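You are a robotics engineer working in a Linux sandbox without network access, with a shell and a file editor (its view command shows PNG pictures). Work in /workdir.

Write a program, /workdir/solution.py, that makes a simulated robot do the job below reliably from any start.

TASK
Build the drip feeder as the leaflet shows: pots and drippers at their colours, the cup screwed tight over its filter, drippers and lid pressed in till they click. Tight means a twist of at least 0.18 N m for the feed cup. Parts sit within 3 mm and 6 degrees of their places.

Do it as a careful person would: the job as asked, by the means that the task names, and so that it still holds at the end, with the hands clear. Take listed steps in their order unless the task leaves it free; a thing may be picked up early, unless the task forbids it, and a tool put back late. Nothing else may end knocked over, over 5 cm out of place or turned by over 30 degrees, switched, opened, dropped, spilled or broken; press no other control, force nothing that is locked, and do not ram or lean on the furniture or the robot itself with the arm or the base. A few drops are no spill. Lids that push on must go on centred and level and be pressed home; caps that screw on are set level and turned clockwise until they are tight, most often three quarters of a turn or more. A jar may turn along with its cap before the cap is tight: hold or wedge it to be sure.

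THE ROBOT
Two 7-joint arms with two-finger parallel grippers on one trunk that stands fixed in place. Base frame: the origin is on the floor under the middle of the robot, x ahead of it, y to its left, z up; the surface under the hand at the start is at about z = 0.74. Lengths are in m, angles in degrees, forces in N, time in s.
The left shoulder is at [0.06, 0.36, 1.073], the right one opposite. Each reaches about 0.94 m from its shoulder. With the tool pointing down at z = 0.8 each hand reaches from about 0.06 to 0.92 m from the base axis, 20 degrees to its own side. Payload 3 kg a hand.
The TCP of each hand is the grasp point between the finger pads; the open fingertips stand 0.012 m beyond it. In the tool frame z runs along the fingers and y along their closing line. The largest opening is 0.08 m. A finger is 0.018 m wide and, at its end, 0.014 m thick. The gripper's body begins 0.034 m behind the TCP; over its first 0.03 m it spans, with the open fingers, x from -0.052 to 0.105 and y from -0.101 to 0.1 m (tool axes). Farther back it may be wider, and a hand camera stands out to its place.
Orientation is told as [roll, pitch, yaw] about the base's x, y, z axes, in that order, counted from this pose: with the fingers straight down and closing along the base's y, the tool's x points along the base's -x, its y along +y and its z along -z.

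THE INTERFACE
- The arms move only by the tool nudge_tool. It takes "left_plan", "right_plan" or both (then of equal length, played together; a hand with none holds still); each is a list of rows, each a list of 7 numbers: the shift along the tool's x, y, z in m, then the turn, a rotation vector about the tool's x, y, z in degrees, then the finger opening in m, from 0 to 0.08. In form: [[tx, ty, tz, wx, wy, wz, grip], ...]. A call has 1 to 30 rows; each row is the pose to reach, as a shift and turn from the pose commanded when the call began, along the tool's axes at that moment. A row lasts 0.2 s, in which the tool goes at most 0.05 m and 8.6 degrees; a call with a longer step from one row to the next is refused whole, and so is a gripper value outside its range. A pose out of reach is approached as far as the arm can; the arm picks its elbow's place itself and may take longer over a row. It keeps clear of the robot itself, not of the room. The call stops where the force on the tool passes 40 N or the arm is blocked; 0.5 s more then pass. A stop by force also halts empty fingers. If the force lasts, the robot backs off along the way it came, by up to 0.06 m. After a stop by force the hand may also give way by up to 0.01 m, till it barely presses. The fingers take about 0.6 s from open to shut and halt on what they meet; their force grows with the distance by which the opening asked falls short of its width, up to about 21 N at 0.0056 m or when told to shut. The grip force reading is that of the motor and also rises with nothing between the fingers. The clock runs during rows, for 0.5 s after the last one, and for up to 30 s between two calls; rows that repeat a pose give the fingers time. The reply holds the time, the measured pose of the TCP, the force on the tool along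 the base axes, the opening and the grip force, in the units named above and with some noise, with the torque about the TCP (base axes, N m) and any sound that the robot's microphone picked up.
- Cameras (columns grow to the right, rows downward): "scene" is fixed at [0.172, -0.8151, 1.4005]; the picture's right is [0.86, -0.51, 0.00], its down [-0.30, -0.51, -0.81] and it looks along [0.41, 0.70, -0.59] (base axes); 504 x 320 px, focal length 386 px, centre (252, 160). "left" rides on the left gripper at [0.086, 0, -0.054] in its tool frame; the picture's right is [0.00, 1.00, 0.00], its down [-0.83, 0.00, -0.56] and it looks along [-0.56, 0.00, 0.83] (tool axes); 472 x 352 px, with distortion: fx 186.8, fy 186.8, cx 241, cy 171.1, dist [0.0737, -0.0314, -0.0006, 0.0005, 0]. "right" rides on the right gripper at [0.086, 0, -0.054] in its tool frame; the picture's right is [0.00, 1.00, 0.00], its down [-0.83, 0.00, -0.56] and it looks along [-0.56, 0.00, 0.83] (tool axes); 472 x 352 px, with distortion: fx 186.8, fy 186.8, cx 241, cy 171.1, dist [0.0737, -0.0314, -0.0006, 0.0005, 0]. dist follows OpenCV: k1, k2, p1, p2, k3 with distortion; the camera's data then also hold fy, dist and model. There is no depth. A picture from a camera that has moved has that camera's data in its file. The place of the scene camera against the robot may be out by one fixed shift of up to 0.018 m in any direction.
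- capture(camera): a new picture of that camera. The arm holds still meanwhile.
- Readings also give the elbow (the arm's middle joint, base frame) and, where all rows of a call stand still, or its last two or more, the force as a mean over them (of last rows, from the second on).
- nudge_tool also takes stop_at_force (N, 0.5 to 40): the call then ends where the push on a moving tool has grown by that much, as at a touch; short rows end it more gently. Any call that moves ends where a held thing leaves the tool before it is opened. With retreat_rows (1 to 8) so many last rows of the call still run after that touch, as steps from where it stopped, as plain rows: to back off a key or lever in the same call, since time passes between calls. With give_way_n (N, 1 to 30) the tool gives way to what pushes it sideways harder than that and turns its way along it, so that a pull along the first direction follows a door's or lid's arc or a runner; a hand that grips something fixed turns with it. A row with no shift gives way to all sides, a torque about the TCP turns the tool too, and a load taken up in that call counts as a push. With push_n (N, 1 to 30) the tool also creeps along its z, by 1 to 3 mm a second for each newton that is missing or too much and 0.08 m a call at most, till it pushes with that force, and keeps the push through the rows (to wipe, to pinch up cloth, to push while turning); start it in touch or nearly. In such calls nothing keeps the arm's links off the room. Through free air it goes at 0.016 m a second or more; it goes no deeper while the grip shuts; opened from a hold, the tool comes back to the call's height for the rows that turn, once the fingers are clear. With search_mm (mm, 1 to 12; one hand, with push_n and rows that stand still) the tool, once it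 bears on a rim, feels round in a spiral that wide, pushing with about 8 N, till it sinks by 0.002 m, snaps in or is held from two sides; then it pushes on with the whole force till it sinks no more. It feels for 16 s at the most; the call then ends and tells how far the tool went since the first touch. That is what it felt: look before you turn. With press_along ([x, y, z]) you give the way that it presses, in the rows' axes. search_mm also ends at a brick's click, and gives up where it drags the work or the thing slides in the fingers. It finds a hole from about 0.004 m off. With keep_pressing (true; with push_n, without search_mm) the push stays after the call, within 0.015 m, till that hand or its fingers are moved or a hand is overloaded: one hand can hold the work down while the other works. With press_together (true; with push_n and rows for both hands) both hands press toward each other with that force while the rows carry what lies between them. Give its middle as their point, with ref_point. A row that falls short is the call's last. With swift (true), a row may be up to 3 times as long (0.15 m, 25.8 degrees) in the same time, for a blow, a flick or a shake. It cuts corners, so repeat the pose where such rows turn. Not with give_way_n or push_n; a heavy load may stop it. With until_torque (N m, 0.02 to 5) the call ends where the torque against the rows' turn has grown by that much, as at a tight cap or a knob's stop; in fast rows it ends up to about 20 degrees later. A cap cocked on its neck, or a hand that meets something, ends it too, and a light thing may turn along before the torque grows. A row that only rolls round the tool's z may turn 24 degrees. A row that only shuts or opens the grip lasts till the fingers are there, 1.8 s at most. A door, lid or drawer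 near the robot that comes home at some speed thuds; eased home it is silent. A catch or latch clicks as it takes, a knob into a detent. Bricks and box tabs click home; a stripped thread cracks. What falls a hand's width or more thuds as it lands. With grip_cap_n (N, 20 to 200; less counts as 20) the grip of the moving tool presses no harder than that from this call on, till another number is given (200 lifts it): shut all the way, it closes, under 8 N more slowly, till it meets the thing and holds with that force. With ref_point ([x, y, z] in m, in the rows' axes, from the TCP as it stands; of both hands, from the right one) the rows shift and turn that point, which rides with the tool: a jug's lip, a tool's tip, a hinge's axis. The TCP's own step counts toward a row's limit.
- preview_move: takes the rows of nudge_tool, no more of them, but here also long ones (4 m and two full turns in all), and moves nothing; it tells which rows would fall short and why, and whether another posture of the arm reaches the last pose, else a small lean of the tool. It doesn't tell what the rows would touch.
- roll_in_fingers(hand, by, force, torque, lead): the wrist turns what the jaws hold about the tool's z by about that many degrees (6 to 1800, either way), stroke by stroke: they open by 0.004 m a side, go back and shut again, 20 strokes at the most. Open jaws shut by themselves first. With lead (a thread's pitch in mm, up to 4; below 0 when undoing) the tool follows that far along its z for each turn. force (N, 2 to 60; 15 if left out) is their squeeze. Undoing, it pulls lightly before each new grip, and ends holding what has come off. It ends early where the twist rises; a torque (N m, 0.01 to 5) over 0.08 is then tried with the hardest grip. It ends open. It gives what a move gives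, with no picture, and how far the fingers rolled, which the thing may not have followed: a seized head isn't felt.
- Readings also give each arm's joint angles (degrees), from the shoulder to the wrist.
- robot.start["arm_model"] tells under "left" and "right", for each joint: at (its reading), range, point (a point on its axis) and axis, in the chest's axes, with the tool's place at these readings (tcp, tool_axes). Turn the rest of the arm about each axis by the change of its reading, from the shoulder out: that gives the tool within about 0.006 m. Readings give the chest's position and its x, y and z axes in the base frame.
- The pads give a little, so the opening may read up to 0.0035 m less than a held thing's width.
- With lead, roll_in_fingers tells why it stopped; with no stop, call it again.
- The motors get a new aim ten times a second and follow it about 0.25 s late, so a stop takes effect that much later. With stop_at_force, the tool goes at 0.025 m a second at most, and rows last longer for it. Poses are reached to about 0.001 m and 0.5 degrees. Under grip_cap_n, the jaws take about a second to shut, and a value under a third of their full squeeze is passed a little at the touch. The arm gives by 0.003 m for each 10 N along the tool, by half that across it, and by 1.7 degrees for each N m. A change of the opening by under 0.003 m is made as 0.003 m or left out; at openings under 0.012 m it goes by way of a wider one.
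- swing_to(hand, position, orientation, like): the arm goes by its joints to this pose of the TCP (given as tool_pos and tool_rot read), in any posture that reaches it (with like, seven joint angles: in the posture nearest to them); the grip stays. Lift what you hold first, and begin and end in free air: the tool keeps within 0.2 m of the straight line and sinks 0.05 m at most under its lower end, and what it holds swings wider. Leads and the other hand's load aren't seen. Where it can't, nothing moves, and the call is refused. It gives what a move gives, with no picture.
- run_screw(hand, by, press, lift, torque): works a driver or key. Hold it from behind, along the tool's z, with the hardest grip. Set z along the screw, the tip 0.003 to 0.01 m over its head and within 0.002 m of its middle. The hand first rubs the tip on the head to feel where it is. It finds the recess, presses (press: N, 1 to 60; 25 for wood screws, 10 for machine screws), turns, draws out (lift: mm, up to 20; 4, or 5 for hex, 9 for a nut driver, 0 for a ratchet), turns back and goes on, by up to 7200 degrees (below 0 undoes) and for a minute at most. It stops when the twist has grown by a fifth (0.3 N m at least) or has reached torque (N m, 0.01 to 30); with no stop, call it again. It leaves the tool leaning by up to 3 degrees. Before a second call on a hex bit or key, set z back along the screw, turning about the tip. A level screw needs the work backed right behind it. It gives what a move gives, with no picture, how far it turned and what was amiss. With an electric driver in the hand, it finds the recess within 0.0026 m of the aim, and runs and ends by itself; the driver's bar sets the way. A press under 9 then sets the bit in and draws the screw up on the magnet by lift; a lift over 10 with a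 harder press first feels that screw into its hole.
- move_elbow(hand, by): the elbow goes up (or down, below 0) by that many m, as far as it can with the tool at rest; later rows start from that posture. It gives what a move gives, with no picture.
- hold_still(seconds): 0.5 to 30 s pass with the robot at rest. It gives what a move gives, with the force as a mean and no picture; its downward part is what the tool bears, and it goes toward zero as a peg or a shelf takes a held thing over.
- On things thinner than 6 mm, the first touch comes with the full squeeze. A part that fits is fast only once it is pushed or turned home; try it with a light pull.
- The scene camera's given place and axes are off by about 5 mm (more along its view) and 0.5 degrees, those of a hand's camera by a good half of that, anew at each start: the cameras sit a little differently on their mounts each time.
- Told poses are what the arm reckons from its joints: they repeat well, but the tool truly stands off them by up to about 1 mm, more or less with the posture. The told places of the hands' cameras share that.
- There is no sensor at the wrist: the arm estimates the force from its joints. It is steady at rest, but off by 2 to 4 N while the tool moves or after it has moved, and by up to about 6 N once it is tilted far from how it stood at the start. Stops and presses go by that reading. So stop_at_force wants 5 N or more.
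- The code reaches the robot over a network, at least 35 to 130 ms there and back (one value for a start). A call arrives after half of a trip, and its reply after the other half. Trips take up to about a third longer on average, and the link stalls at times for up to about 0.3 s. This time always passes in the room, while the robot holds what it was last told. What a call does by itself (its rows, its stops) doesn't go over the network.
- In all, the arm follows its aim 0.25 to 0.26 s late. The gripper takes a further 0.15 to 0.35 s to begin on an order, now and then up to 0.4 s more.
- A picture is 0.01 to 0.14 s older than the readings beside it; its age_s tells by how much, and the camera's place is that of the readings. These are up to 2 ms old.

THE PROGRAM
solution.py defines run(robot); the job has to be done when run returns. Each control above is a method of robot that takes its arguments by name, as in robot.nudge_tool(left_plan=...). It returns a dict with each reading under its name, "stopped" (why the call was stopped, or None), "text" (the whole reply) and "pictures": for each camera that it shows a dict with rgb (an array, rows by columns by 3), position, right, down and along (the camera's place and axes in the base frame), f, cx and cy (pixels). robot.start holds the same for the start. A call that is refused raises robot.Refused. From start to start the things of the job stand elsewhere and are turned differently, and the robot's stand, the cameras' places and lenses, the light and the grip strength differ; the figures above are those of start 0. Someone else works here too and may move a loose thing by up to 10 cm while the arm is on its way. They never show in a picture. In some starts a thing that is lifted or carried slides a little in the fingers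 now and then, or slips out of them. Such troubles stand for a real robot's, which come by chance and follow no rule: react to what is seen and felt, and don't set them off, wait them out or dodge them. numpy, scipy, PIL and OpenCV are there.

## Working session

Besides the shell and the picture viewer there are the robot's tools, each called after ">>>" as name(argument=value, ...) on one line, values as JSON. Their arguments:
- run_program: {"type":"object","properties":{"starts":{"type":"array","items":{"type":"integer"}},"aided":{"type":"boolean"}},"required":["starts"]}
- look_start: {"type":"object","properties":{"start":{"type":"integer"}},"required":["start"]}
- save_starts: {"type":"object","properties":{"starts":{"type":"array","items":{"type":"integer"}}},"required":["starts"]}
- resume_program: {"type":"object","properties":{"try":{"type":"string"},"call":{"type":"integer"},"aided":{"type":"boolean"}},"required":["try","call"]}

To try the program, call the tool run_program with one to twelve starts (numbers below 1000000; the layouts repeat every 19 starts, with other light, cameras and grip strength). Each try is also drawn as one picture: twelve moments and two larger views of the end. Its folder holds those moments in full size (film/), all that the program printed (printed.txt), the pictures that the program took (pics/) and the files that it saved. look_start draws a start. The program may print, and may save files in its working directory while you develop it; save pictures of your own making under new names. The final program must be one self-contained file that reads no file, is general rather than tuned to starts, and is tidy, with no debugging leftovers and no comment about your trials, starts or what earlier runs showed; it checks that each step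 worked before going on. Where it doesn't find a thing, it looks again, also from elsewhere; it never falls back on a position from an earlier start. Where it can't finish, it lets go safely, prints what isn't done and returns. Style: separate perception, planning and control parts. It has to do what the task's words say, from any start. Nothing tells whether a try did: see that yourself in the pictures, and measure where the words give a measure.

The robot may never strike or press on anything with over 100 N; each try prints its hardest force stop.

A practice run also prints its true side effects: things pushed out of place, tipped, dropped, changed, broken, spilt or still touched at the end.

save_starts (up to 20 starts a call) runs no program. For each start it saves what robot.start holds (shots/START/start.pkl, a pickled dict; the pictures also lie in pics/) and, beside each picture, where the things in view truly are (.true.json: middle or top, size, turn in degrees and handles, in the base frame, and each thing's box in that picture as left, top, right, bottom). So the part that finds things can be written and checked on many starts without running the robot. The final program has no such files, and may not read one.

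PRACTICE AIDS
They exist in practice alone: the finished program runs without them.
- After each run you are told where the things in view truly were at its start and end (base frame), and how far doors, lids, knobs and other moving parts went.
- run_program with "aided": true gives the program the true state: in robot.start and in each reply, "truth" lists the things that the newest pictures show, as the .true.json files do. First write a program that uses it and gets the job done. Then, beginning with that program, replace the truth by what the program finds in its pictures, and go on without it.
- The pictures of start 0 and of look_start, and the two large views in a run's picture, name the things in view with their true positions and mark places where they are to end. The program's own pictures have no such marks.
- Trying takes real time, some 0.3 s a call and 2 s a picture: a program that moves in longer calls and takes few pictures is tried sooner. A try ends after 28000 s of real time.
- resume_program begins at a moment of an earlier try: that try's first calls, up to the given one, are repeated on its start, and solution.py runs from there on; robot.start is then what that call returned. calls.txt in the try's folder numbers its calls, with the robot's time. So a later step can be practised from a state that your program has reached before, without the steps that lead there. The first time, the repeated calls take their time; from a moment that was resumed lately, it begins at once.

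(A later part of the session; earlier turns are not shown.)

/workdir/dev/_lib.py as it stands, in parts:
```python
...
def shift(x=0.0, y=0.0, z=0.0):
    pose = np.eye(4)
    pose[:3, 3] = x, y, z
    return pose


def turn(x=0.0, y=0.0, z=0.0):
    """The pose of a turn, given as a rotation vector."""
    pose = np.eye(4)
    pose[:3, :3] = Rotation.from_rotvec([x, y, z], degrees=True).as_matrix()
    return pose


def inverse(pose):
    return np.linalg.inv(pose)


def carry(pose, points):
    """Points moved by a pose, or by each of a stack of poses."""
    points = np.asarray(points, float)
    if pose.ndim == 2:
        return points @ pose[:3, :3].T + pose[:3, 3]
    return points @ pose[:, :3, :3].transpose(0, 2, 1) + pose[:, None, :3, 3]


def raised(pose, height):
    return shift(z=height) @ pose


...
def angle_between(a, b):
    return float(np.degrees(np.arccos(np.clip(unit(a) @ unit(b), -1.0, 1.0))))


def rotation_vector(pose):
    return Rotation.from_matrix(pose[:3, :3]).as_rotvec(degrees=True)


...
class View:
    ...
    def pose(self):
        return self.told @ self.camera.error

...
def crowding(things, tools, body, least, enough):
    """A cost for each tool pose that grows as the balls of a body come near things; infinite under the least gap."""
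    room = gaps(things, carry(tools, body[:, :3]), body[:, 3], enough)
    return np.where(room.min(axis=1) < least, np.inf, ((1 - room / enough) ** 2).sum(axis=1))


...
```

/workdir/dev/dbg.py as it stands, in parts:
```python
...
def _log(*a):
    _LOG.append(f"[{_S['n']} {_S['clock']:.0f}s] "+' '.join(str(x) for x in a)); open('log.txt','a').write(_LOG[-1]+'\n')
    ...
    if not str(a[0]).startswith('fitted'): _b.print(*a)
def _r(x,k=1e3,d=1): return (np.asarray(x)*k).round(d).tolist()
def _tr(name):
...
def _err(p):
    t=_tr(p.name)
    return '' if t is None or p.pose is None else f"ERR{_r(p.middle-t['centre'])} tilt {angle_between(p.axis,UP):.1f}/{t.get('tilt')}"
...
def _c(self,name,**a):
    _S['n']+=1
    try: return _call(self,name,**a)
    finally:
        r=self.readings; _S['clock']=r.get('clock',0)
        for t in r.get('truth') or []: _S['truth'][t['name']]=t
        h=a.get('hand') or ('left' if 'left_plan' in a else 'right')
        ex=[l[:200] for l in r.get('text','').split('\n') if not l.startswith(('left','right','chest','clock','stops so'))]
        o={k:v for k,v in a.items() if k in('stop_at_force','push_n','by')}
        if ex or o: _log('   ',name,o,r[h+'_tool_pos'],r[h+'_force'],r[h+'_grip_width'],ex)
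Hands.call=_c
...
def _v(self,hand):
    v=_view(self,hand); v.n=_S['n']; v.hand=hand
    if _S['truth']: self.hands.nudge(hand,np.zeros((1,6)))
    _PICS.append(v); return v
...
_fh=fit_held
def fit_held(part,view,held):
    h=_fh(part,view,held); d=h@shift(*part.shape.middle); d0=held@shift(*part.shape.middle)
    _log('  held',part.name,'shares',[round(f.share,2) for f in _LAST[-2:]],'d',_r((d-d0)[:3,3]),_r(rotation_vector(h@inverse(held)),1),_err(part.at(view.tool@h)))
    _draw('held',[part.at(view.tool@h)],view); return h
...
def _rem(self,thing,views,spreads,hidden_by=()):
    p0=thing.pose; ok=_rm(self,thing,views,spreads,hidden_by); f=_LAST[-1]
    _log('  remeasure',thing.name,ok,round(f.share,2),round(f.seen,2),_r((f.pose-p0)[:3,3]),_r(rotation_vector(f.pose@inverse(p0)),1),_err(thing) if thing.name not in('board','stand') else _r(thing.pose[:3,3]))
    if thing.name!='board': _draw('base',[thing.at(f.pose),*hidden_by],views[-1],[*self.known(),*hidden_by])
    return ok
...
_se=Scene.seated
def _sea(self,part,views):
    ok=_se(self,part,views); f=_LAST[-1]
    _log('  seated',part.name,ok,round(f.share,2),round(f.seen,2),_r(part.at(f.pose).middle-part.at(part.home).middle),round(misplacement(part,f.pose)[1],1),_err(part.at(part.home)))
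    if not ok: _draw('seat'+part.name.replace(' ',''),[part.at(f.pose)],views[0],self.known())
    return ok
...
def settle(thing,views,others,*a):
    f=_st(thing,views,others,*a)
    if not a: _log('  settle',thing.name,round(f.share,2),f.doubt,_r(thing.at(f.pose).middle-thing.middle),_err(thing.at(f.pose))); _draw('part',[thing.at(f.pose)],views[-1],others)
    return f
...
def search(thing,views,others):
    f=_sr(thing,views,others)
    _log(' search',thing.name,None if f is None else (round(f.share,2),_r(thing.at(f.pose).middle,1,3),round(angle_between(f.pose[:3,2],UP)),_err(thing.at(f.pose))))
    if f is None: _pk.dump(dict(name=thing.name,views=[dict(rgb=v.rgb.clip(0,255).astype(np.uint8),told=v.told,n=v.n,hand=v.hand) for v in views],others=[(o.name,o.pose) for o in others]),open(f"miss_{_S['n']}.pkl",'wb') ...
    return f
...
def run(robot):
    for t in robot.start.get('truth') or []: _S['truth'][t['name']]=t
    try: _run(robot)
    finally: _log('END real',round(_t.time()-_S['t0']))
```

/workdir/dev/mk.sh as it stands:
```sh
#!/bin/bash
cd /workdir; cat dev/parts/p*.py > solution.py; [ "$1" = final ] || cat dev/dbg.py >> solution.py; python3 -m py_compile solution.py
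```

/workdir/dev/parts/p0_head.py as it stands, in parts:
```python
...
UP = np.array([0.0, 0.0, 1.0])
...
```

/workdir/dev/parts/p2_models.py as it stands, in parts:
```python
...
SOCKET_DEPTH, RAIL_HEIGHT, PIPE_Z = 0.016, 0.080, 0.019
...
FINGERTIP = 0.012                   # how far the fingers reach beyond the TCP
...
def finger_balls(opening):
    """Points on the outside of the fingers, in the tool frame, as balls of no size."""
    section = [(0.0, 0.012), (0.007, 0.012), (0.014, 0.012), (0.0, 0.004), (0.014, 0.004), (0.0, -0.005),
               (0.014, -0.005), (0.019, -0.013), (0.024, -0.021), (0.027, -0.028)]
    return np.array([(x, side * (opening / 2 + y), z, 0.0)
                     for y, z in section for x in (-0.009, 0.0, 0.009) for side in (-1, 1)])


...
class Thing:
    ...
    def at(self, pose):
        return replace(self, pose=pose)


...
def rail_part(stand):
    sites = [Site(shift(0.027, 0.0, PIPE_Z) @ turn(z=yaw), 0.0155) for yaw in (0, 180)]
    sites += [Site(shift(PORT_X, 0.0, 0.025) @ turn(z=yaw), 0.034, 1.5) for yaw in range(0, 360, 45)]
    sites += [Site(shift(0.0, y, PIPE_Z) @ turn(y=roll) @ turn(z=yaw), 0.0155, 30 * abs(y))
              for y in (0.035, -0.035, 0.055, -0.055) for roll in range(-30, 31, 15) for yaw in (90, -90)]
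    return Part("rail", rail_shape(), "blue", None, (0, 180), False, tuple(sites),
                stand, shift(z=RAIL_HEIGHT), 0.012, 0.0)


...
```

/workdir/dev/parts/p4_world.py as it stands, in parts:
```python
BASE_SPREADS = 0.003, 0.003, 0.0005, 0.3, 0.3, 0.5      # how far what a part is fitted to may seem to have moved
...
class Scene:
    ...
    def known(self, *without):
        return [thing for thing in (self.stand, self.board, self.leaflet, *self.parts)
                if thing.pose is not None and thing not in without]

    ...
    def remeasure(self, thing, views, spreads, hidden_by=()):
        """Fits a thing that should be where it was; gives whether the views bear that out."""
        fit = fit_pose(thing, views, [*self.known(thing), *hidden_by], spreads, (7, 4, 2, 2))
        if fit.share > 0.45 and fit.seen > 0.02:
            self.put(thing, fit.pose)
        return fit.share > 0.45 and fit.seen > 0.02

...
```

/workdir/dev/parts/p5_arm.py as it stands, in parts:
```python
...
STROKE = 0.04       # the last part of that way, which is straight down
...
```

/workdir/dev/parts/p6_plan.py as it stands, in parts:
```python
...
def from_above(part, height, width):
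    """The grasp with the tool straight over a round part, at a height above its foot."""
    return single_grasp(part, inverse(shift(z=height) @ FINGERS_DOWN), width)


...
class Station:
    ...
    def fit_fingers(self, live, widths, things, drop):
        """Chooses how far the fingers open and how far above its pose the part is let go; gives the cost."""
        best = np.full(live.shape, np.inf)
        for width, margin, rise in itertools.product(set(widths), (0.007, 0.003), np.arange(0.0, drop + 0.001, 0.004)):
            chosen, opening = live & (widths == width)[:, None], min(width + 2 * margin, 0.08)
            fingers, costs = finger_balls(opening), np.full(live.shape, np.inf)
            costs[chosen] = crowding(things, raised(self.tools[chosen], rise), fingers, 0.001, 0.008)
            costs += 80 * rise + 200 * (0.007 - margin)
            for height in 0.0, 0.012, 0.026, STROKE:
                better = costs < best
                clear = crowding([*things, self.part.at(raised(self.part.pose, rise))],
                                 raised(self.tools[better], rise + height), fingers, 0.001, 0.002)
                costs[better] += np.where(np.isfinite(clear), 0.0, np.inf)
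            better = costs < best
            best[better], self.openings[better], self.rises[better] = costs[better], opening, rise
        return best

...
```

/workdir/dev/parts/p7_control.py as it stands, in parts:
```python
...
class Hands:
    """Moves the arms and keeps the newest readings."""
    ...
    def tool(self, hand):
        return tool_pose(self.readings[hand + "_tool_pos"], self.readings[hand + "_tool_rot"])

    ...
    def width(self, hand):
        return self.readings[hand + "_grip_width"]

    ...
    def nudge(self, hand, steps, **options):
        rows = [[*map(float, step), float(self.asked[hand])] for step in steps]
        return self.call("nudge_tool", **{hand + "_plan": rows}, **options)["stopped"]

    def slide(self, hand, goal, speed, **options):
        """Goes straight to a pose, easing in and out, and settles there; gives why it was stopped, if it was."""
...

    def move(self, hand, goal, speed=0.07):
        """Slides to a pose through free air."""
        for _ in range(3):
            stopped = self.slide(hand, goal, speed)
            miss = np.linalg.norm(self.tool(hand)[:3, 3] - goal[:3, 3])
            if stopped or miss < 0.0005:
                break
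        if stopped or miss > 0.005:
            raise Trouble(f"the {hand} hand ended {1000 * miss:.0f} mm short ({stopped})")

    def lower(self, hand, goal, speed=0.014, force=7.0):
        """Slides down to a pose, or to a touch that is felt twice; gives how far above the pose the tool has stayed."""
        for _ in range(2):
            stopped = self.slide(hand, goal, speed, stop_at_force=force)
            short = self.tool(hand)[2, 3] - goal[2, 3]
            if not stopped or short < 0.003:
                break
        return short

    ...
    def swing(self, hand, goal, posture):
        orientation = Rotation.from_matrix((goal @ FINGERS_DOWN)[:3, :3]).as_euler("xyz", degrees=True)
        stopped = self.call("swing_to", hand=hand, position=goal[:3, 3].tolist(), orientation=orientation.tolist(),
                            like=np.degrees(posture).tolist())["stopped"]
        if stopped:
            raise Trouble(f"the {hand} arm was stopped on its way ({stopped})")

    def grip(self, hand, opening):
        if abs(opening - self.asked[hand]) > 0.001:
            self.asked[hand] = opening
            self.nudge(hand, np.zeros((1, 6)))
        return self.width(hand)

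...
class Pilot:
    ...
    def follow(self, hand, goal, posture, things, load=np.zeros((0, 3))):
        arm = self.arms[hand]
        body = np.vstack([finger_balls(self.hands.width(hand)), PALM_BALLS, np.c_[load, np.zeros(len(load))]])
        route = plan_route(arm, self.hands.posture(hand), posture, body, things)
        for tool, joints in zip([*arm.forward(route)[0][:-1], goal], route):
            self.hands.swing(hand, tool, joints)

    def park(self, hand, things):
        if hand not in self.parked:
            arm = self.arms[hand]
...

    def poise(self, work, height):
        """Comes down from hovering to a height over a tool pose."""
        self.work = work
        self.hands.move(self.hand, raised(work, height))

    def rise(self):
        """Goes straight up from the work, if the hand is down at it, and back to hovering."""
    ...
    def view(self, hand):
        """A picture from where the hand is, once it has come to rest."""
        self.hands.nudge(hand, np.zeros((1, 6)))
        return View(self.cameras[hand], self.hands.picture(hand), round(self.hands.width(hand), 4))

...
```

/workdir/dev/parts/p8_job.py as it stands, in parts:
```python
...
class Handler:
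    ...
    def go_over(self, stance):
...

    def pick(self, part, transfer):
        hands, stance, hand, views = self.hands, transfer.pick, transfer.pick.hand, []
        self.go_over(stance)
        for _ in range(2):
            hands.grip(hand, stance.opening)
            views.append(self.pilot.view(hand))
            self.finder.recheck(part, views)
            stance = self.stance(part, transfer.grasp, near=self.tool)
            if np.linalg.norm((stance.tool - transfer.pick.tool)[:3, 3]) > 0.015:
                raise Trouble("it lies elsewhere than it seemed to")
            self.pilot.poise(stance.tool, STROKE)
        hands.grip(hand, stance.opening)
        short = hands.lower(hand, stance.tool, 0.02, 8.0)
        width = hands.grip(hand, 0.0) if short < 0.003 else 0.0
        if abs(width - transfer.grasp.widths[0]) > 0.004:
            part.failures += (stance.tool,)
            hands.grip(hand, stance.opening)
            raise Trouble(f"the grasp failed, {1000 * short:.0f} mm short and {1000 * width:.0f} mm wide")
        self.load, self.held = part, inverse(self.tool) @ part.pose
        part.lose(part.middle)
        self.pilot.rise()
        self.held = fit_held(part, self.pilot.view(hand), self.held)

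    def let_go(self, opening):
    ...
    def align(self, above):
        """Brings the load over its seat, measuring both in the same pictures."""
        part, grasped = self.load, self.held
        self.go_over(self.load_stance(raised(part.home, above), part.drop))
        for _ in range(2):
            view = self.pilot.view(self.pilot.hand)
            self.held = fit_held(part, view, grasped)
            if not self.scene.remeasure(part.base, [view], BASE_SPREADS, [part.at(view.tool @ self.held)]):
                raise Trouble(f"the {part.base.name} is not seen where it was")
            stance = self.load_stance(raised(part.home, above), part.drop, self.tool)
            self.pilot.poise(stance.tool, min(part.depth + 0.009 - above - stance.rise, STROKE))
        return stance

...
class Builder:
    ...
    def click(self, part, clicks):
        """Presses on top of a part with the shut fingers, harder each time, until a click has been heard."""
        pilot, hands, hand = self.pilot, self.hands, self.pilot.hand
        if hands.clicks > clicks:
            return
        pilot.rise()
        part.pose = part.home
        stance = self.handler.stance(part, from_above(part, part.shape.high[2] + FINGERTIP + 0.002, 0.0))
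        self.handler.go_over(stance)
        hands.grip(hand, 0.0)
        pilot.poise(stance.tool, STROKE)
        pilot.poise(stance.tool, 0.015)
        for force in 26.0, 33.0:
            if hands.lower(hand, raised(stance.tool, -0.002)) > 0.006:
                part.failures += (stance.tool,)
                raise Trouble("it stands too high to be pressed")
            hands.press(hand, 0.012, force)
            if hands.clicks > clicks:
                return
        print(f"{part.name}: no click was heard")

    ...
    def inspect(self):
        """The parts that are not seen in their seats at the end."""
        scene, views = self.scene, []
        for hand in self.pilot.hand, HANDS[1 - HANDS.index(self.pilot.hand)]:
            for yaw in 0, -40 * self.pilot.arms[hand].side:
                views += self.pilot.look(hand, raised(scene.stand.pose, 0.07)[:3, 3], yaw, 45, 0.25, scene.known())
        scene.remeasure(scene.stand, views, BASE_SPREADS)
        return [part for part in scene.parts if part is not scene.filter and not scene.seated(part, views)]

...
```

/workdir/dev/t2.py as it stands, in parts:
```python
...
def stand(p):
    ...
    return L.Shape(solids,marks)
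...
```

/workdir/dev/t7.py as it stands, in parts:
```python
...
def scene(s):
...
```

View /workdir/view/m.png

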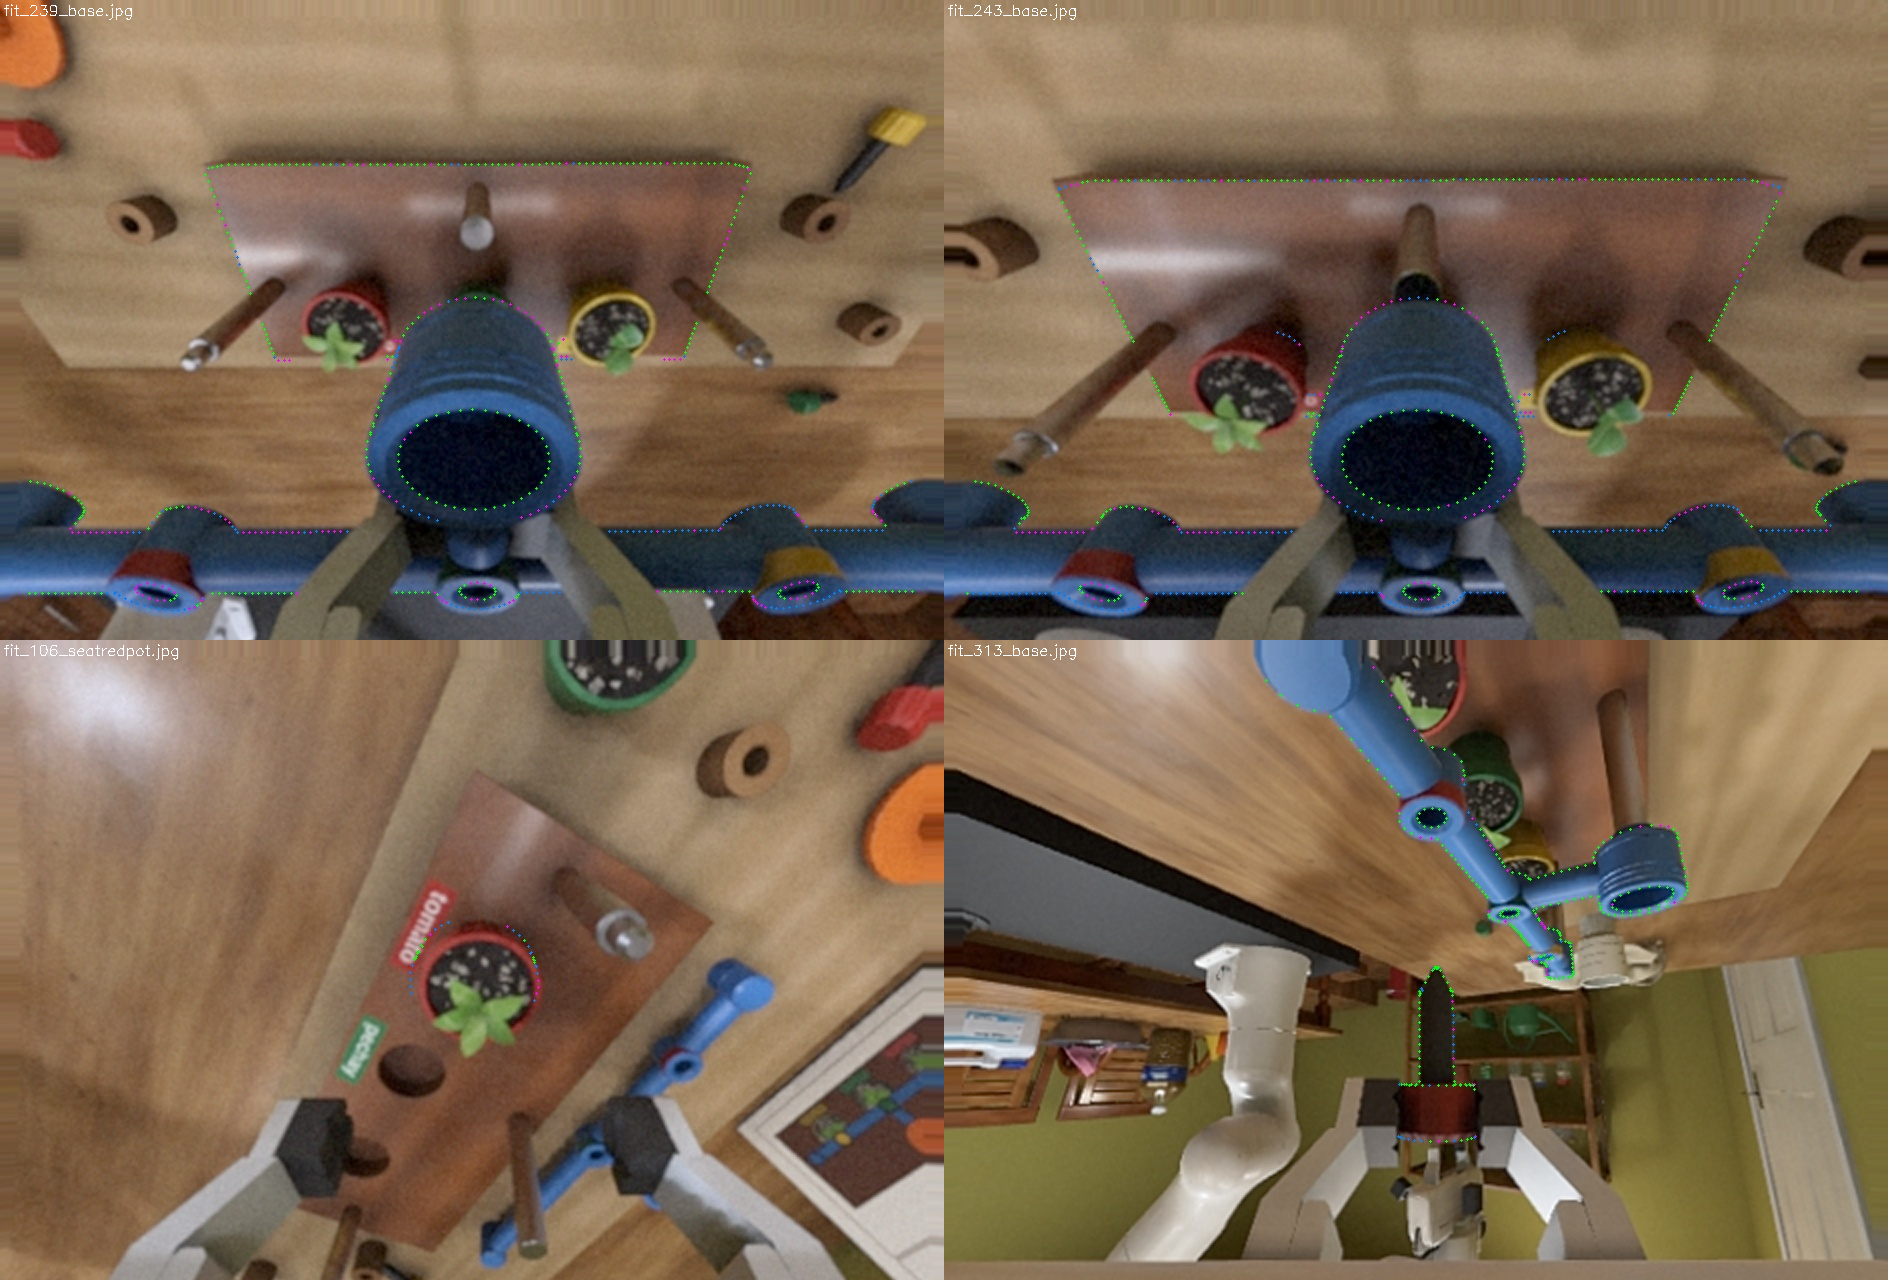

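```bash
cd /workdir; python3 - <<'E'
p='/workdir/dev/parts/p6_plan.py'; s=open(p).read()
s=s.replace('''            costs[chosen] = crowding(things, raised(self.tools[chosen], rise), fingers, 0.001, 0.008)
''','''            costs[chosen] = crowding(things, raised(self.tools[chosen], rise),
                                     np.vstack([fingers, finger_balls(width - 0.002)]), 0.001, 0.008)
''')
open(p,'w').write(s)
p='/workdir/dev/parts/p2_models.py'; s=open(p).read()
s=s.replace("stand, shift(z=RAIL_HEIGHT), 0.012, 0.0)","stand, shift(z=RAIL_HEIGHT) @ turn(y=-1.0), 0.012, 0.0)")
open(p,'w').write(s)
p='/workdir/dev/parts/p7_control.py'; s=open(p).read()
s=s.replace('''    def move(self, hand, goal, speed=0.07):
        """Slides to a pose through free air."""
        for _ in range(3):
            stopped = self.slide(hand, goal, speed)
            miss = np.linalg.norm(self.tool(hand)[:3, 3] - goal[:3, 3])
            if stopped or miss < 0.0005:
''','''    def move(self, hand, goal, speed=0.08, within=0.002):
        """Slides to a pose through free air."""
        for _ in range(3):
            stopped = self.slide(hand, goal, speed)
            miss = np.linalg.norm(self.tool(hand)[:3, 3] - goal[:3, 3])
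            if stopped or miss < within:
''')
s=s.replace('''    def poise(self, work, height):
        """Comes down from hovering to a height over a tool pose."""
        self.work = work
        self.hands.move(self.hand, raised(work, height))
''','''    def poise(self, work, height, within=0.002):
        """Comes down from hovering to a height over a tool pose."""
        self.work = work
        self.hands.move(self.hand, raised(work, height), within=within)
''')
s=s.replace('''        """A picture from where the hand is, once it has come to rest."""
        self.hands.nudge(hand, np.zeros((1, 6)))
''','')
s=s.replace('''            self.hands.swing(hand, tool, joints)

''','''            self.hands.swing(hand, tool, joints)
        self.hands.nudge(hand, np.zeros((1, 6)))

''')
open(p,'w').write(s)
p='/workdir/dev/parts/p8_job.py'; s=open(p).read()
s=s.replace('''        self.pilot.rise()
        self.held = fit_held(part, self.pilot.view(hand), self.held)
''','''        self.pilot.rise()
''')
s=s.replace('''        for _ in range(2):
            view = self.pilot.view(self.pilot.hand)''','''        for within in 0.002, 0.0004:
            view = self.pilot.view(self.pilot.hand)''').replace("above - stance.rise, STROKE))","above - stance.rise, STROKE), within)")
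s=s.replace('''        stance = self.handler.stance(part, from_above(part, part.shape.high[2] + FINGERTIP + 0.002, 0.0))
        self.handler.go_over(stance)
        hands.grip(hand, 0.0)
''','''        grasp = from_above(part, part.shape.high[2] + FINGERTIP + 0.002, 0.0)
        self.handler.go_over(self.handler.stance(part, grasp))
        self.scene.remeasure(part.base, [pilot.view(hand)], BASE_SPREADS)
        part.pose = part.home
        stance = self.handler.stance(part, grasp, near=self.handler.tool)
        hands.grip(hand, 0.0)
''')
s=s.replace("raised(scene.stand.pose, 0.07)[:3, 3], yaw, 45, 0.25,","carry(scene.stand.pose, (0.02, 0.0, 0.11)), yaw, 45, 0.27,")
open(p,'w').write(s)

p='/workdir/dev/dbg.py'; s=open(p).read()
s=s.replace("def _r(x,k=1e3,d=1): return (np.asarray(x)*k).round(d).tolist()","def _r(x,k=1e3,d=1): return str((np.asarray(x,float)*k).round(d).tolist()).replace(' ','')\n_REC=[]\ndef _rec(kind,thing,views,others,**k): _REC.append(dict(kind=kind,name=thing.name,pose=thing.pose,views=[v.n for v in views],others=[(o.name,o.pose) for o in others],truth=dict(_S['truth']),**k))")
s=s.replace("[round(f.share,2) for f in _LAST[-2:]]","_r([f.share for f in _LAST[-2:]],1,2)")
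s=s.replace("    h=_fh(part,view,held);","    _rec('held',part.at(view.tool@held),[view],()); h=_fh(part,view,held);")
s=s.replace("    p0=thing.pose; ok=","    _rec('base',thing,views,[*self.known(thing),*hidden_by]); p0=thing.pose; ok=")
s=s.replace("    ok=_se(self","    _rec('seat',part.at(part.home),views,self.known(part)); ok=_se(self")
s=s.replace("    if not a: _log('  settle'","    if not a: _rec('settle',thing,views,others); _log('  settle'")
s=s.replace("    if f is None: _pk.dump(dict(name=thing.name,views=[dict(rgb=v.rgb.clip(0,255).astype(np.uint8),told=v.told,n=v.n,hand=v.hand) for v in views],others=[(o.name,o.pose) for o in others]),open(f\"miss_{_S['n']}.pkl\",'wb'))","    _rec('search',thing,views,others,found=None if f is None else f.pose)")
s=s.replace("(round(f.share,2),_r(thing.at(f.pose).middle,1,3),round(angle_between(f.pose[:3,2],UP)),_err(thing.at(f.pose)))","f\"{f.share:.2f} {_r(thing.at(f.pose).middle,1,3)} {angle_between(f.pose[:3,2],UP):.0f} {_err(thing.at(f.pose))}\"")
s=s.replace("v.hand=hand\n    if _S['truth']: self.hands.nudge(hand,np.zeros((1,6)))","v.hand=hand; v.opening=round(self.hands.width(hand),4)\n    if _S['truth']: self.hands.nudge(hand,np.zeros((1,6)))")
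s=s.replace("    finally: _log('END real',round(_t.time()-_S['t0']))","""    finally:
        _log('END real',round(_t.time()-_S['t0']),'cpu',round(_t.process_time()))
        _pk.dump(dict(rec=_REC,start={k:v for k,v in robot.start.items() if k!='truth'},cams={v.hand:(v.camera.error,v.camera.balance) for v in _PICS},
            views={v.n:dict(hand=v.hand,told=v.told,opening=v.opening,png=cv2.imencode('.png',v.rgb.clip(0,255).round().astype(np.uint8))[1]) for v in _PICS}),open('rec.pkl','wb'))""")
s=s.replace("ex=[l[:200] for l in","ex=[l.replace('the force on the tool changed by as much as was asked','TOUCH').split('; the commanded')[0][:220] for l in")
s=s.replace("if ex or o: _log('   ',name,o,r[h+'_tool_pos'],r[h+'_force'],r[h+'_grip_width'],ex)","if ex: _log('   ',name[:5],*o.values(),r[h+'_tool_pos'],r[h+'_force'],r[h+'_grip_width'],*ex)")
s+='''_mv=Hands.slide
def _m(self,hand,goal,speed,**o):
    r=_mv(self,hand,goal,speed,**o); d=self.tool(hand)-goal
    if not r: _log('      slide miss',_r(d[:3,3]),_r(rotation_vector(self.tool(hand)@inverse(goal)),1,2),*o.values())
    return r
Hands.slide=_m
'''
open(p,'w').write(s)
E
dev/mk.sh; df -h /workdir | tail -1
```

```text
/dev/vda        252G  1.8G   80G   3% /
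```

>>> run_program(starts=[3,4,6,14], aided=true)

```text
start 3: the program ran to its end; ended at 861 s after 552 calls; force stops 0; side effects: none; picture: runs/016_start3/film.png
truly, at the start (base frame, m): red seedling pot middle [0.71, -0.32, 0.787], turned -90.0 degrees; green seedling pot middle [0.638, 0.097, 0.778], turned 16.0 degrees; yellow seedling pot middle [0.671, 0.201, 0.787], turned -69.0 degrees; blue feed rail middle [0.913, -0.303, 0.766], turned -94.0 degrees; feed filter middle [0.784, 0.248, 0.764], turned -111.0 degrees; red dripper middle [0.792, 0.181, 0.757], turned 170.0 degrees; green dripper middle [0.599, -0.351, 0.748], turned -173.0 degrees; yellow dripper middle [0.814, -0.303, 0.757], turned 38.0 degrees; feed cup middle [0.806, -0.442, 0.794], turned 81.0 degrees; orange cup lid middle [0.864, 0.157, 0.763], turned -54.0 degrees; feeder stand middle [0.756, -0.1, 0.807], turned -90.0 degrees; feeder board middle [0.81, -0.1, 0.756], turned -90.0 degrees
truly, at the end (base frame, m): red seedling pot middle [0.731, -0.016, 0.795], turned 172.0 degrees; green seedling pot middle [0.732, -0.1, 0.795], turned -62.0 degrees; yellow seedling pot middle [0.732, -0.184, 0.795], turned 140.0 degrees; blue feed rail middle [0.78, -0.1, 0.87], turned -90.0 degrees; red dripper middle [0.747, -0.015, 0.87], turned 146.0 degrees; green dripper middle [0.747, -0.1, 0.87], turned -175.0 degrees; yellow dripper middle [0.747, -0.185, 0.87], turned -144.0 degrees; feed cup middle [0.806, -0.1, 0.92], turned 37.0 degrees; orange cup lid middle [0.805, -0.1, 0.972], turned 168.0 degrees
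lid: there is no room for the hand
lid: there is no room for the hand
the red pot is not seen in its seat at the end
the yellow pot is not seen in its seat at the end
the lid is not seen in its seat at the end

start 4: the program ran to its end; ended at 496 s after 339 calls; force stops 0; side effects: drip dripper green is still touched; picture: runs/016_start4/film.png
truly, at the start (base frame, m): red seedling pot middle [0.527, -0.23, 0.778], turned -111.0 degrees; green seedling pot middle [0.593, 0.186, 0.778], turned 86.0 degrees; yellow seedling pot middle [0.721, 0.327, 0.778], turned -89.0 degrees; blue feed rail middle [0.903, -0.1, 0.766], turned -90.0 degrees; feed filter middle [0.822, 0.286, 0.755], turned 17.0 degrees; red dripper middle [0.814, 0.12, 0.757], turned 12.0 degrees; green dripper middle [0.71, -0.429, 0.757], turned 88.0 degrees; yellow dripper middle [0.808, -0.336, 0.757], turned 135.0 degrees; feed cup middle [0.791, -0.411, 0.794], turned -105.0 degrees; orange cup lid middle [0.872, 0.178, 0.763], turned -96.0 degrees; feeder stand middle [0.757, -0.1, 0.807], turned -90.0 degrees; feeder board middle [0.81, -0.1, 0.756], turned -90.0 degrees; feeder leaflet middle [1.072, 0.16, 0.873], turned -90.0 degrees
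truly, at the end (base frame, m): red seedling pot middle [0.731, -0.016, 0.795], turned -17.0 degrees; green seedling pot middle [0.729, -0.101, 0.795], turned 62.0 degrees; yellow seedling pot middle [0.728, -0.185, 0.795], turned 132.0 degrees; blue feed rail middle [0.778, -0.101, 0.87], turned -90.0 degrees; feed filter middle [0.822, 0.286, 0.755], turned 17.0 degrees; red dripper middle [0.745, -0.016, 0.87], turned -3.0 degrees; green dripper middle [0.352, -0.537, 1.061], turned -179.0 degrees; yellow dripper middle [0.808, -0.336, 0.757], turned 135.0 degrees; feed cup middle [0.791, -0.411, 0.794], turned -105.0 degrees; orange cup lid middle [0.872, 0.178, 0.763], turned -96.0 degrees
yellow pot: there is no room for the hand
yellow pot: there is no room for the hand
red dripper: there is no room for the hand
green dripper: there is no room for the hand
green dripper: there is no room for the hand
green dripper: there is no place to set it down
green dripper: there is no place to set it down
green dripper: there is no place to set it down
green dripper: there is no place to set it down
green dripper: there is no place to set it down
green dripper: there is no place to set it down
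green dripper: there is no place to set it down
green dripper: there is no place to set it down
the green dripper could not be fitted; not done: green dripper, yellow dripper, filter, cup, lid

start 6: the program ran to its end; ended at 587 s after 408 calls; force stops 0; side effects: none; picture: runs/016_start6/film.png
truly, at the start (base frame, m): red seedling pot middle [0.613, -0.168, 0.787], turned 89.0 degrees; green seedling pot middle [0.615, 0.266, 0.787], turned -113.0 degrees; yellow seedling pot middle [0.537, 0.401, 0.765], turned 87.0 degrees; blue feed rail middle [0.853, 0.05, 0.766], turned -90.0 degrees; feed filter middle [0.732, 0.408, 0.764], turned -25.0 degrees; red dripper middle [0.775, 0.25, 0.757], turned -73.0 degrees; green dripper middle [0.586, -0.279, 0.764], turned -88.0 degrees; yellow dripper middle [0.717, -0.188, 0.757], turned -107.0 degrees; feed cup middle [0.783, -0.264, 0.794], turned 145.0 degrees; orange cup lid middle [0.834, 0.318, 0.763], turned -85.0 degrees; feeder stand middle [0.706, 0.05, 0.807], turned -90.0 degrees
truly, at the end (base frame, m): red seedling pot middle [0.682, 0.135, 0.795], turned -172.0 degrees; green seedling pot middle [0.615, 0.266, 0.787], turned -113.0 degrees; yellow seedling pot middle [0.537, 0.401, 0.765], turned 87.0 degrees; blue feed rail middle [0.853, 0.05, 0.766], turned -90.0 degrees; feed filter middle [0.732, 0.408, 0.764], turned -25.0 degrees; red dripper middle [0.775, 0.25, 0.757], turned -73.0 degrees; green dripper middle [0.586, -0.279, 0.764], turned -88.0 degrees; yellow dripper middle [0.718, -0.188, 0.757], turned -107.0 degrees; feed cup middle [0.783, -0.264, 0.794], turned 145.0 degrees; orange cup lid middle [0.834, 0.318, 0.763], turned -85.0 degrees
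red pot: it is not seen in its seat
red pot: it is no longer where it was
red pot: it is not seen in its seat
red pot: it is not seen in its seat
red pot: it stuck 18 mm over its seat
red pot: it is not seen in its seat
red pot: it is no longer where it was
red pot: it is no longer where it was
red pot: it is not seen in its seat
red pot: it is not seen in its seat
the red pot could not be fitted; not done: red pot, green pot, yellow pot, rail, red dripper, green dripper, yellow dripper, filter, cup, lid

start 14: the program ran to its end; ended at 1010 s after 682 calls; force stops 0; side effects: drip lid is still touched; picture: runs/016_start14/film.png
truly, at the start (base frame, m): red seedling pot middle [0.575, -0.336, 0.787], turned -91.0 degrees; green seedling pot middle [0.514, 0.113, 0.778], turned -47.0 degrees; yellow seedling pot middle [0.633, 0.222, 0.787], turned -41.0 degrees; blue feed rail middle [0.803, -0.1, 0.766], turned -90.0 degrees; feed filter middle [0.714, 0.213, 0.764], turned 75.0 degrees; red dripper middle [0.691, 0.158, 0.757], turned 76.0 degrees; green dripper middle [0.529, -0.447, 0.748], turned 65.0 degrees; yellow dripper middle [0.68, -0.298, 0.77], turned 72.0 degrees; feed cup middle [0.689, -0.564, 0.769], turned -177.0 degrees; orange cup lid middle [0.807, 0.134, 0.763], turned -62.0 degrees; feeder stand middle [0.657, -0.1, 0.807], turned -90.0 degrees; muslin middle [0.646, -0.694, 0.757], its own corners [[0.753, -0.63, 0.741], [0.712, -0.735, 0.741], [0.673, -0.835, 0.761], [0.499, -0.622, 0.741]], 38% lying open; feeder board middle [0.71, -0.1, 0.756], turned -90.0 degrees
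truly, at the end (base frame, m): red seedling pot middle [0.633, -0.016, 0.795], turned -154.0 degrees; green seedling pot middle [0.632, -0.099, 0.795], turned -33.0 degrees; yellow seedling pot middle [0.632, -0.184, 0.795], turned 168.0 degrees; blue feed rail middle [0.681, -0.1, 0.87], turned -90.0 degrees; red dripper middle [0.648, -0.015, 0.87], turned -42.0 degrees; green dripper middle [0.648, -0.1, 0.87], turned -126.0 degrees; yellow dripper middle [0.648, -0.185, 0.87], turned -41.0 degrees; feed cup middle [0.707, -0.1, 0.92], turned 136.0 degrees; orange cup lid middle [0.349, 0.52, 1.067], turned -48.0 degrees
rail: it stuck 5 mm over its seat
rail: it stuck 5 mm over its seat
rail: it stuck 4 mm over its seat
rail: it stuck 6 mm over its seat
rail: it stuck 5 mm over its seat
rail: it stuck 5 mm over its seat
green dripper: there is no room for the hand
green dripper: the grasp failed, 4 mm short and 0 mm wide
lid: there is no room for the hand
lid: there is no room for the hand
lid: there is no place to set it down
lid: there is no place to set it down
lid: there is no place to set it down
lid: there is no place to set it down
lid: there is no place to set it down
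lid: there is no place to set it down
lid: there is no place to set it down
lid: there is no place to set it down
the lid could not be fitted; not done: lid
```

```bash
cd /workdir; ls; ls dev dev/parts; wc -l dev/parts/*.py; cat dev/mk.sh
```

```text
__pycache__
dev
pics
runs
shots
solution.py
start0
view
dev:
_lib.py
ba.py
base.py
c1.py
c2.py
cal005.pkl
colours.pkl
data.py
dbg.py
dump.py
e1.py
e2.py
e3.py
e4.py
e5.py
e6.py
e7.py
e8.py
exp.py
fm.py
found.pkl
kin.py
m2.py
m3.py
meas.py
mk.sh
model8.py
mont.py
ov.py
parts
s1.py
sf.py
t1.py
t2.py
t3.out
t3.py
t4.py
t5.py
t6.py
t7.py
t8.py
x1.py

dev/parts:
p0_head.py
p1_geometry.py
p2_models.py
p3_view.py
p4_fit.py
p4_search.py
p4_world.py
p5_arm.py
p6_plan.py
p7_control.py
p8_job.py
   22 dev/parts/p0_head.py
  174 dev/parts/p1_geometry.py
  219 dev/parts/p2_models.py
  105 dev/parts/p3_view.py
  142 dev/parts/p4_fit.py
  188 dev/parts/p4_search.py
   72 dev/parts/p4_world.py
  125 dev/parts/p5_arm.py
  209 dev/parts/p6_plan.py
  166 dev/parts/p7_control.py
  355 dev/parts/p8_job.py
 1777 total
#!/bin/bash
cd /workdir; cat dev/parts/p*.py > solution.py; [ "$1" = final ] || cat dev/dbg.py >> solution.py; python3 -m py_compile solution.py
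```

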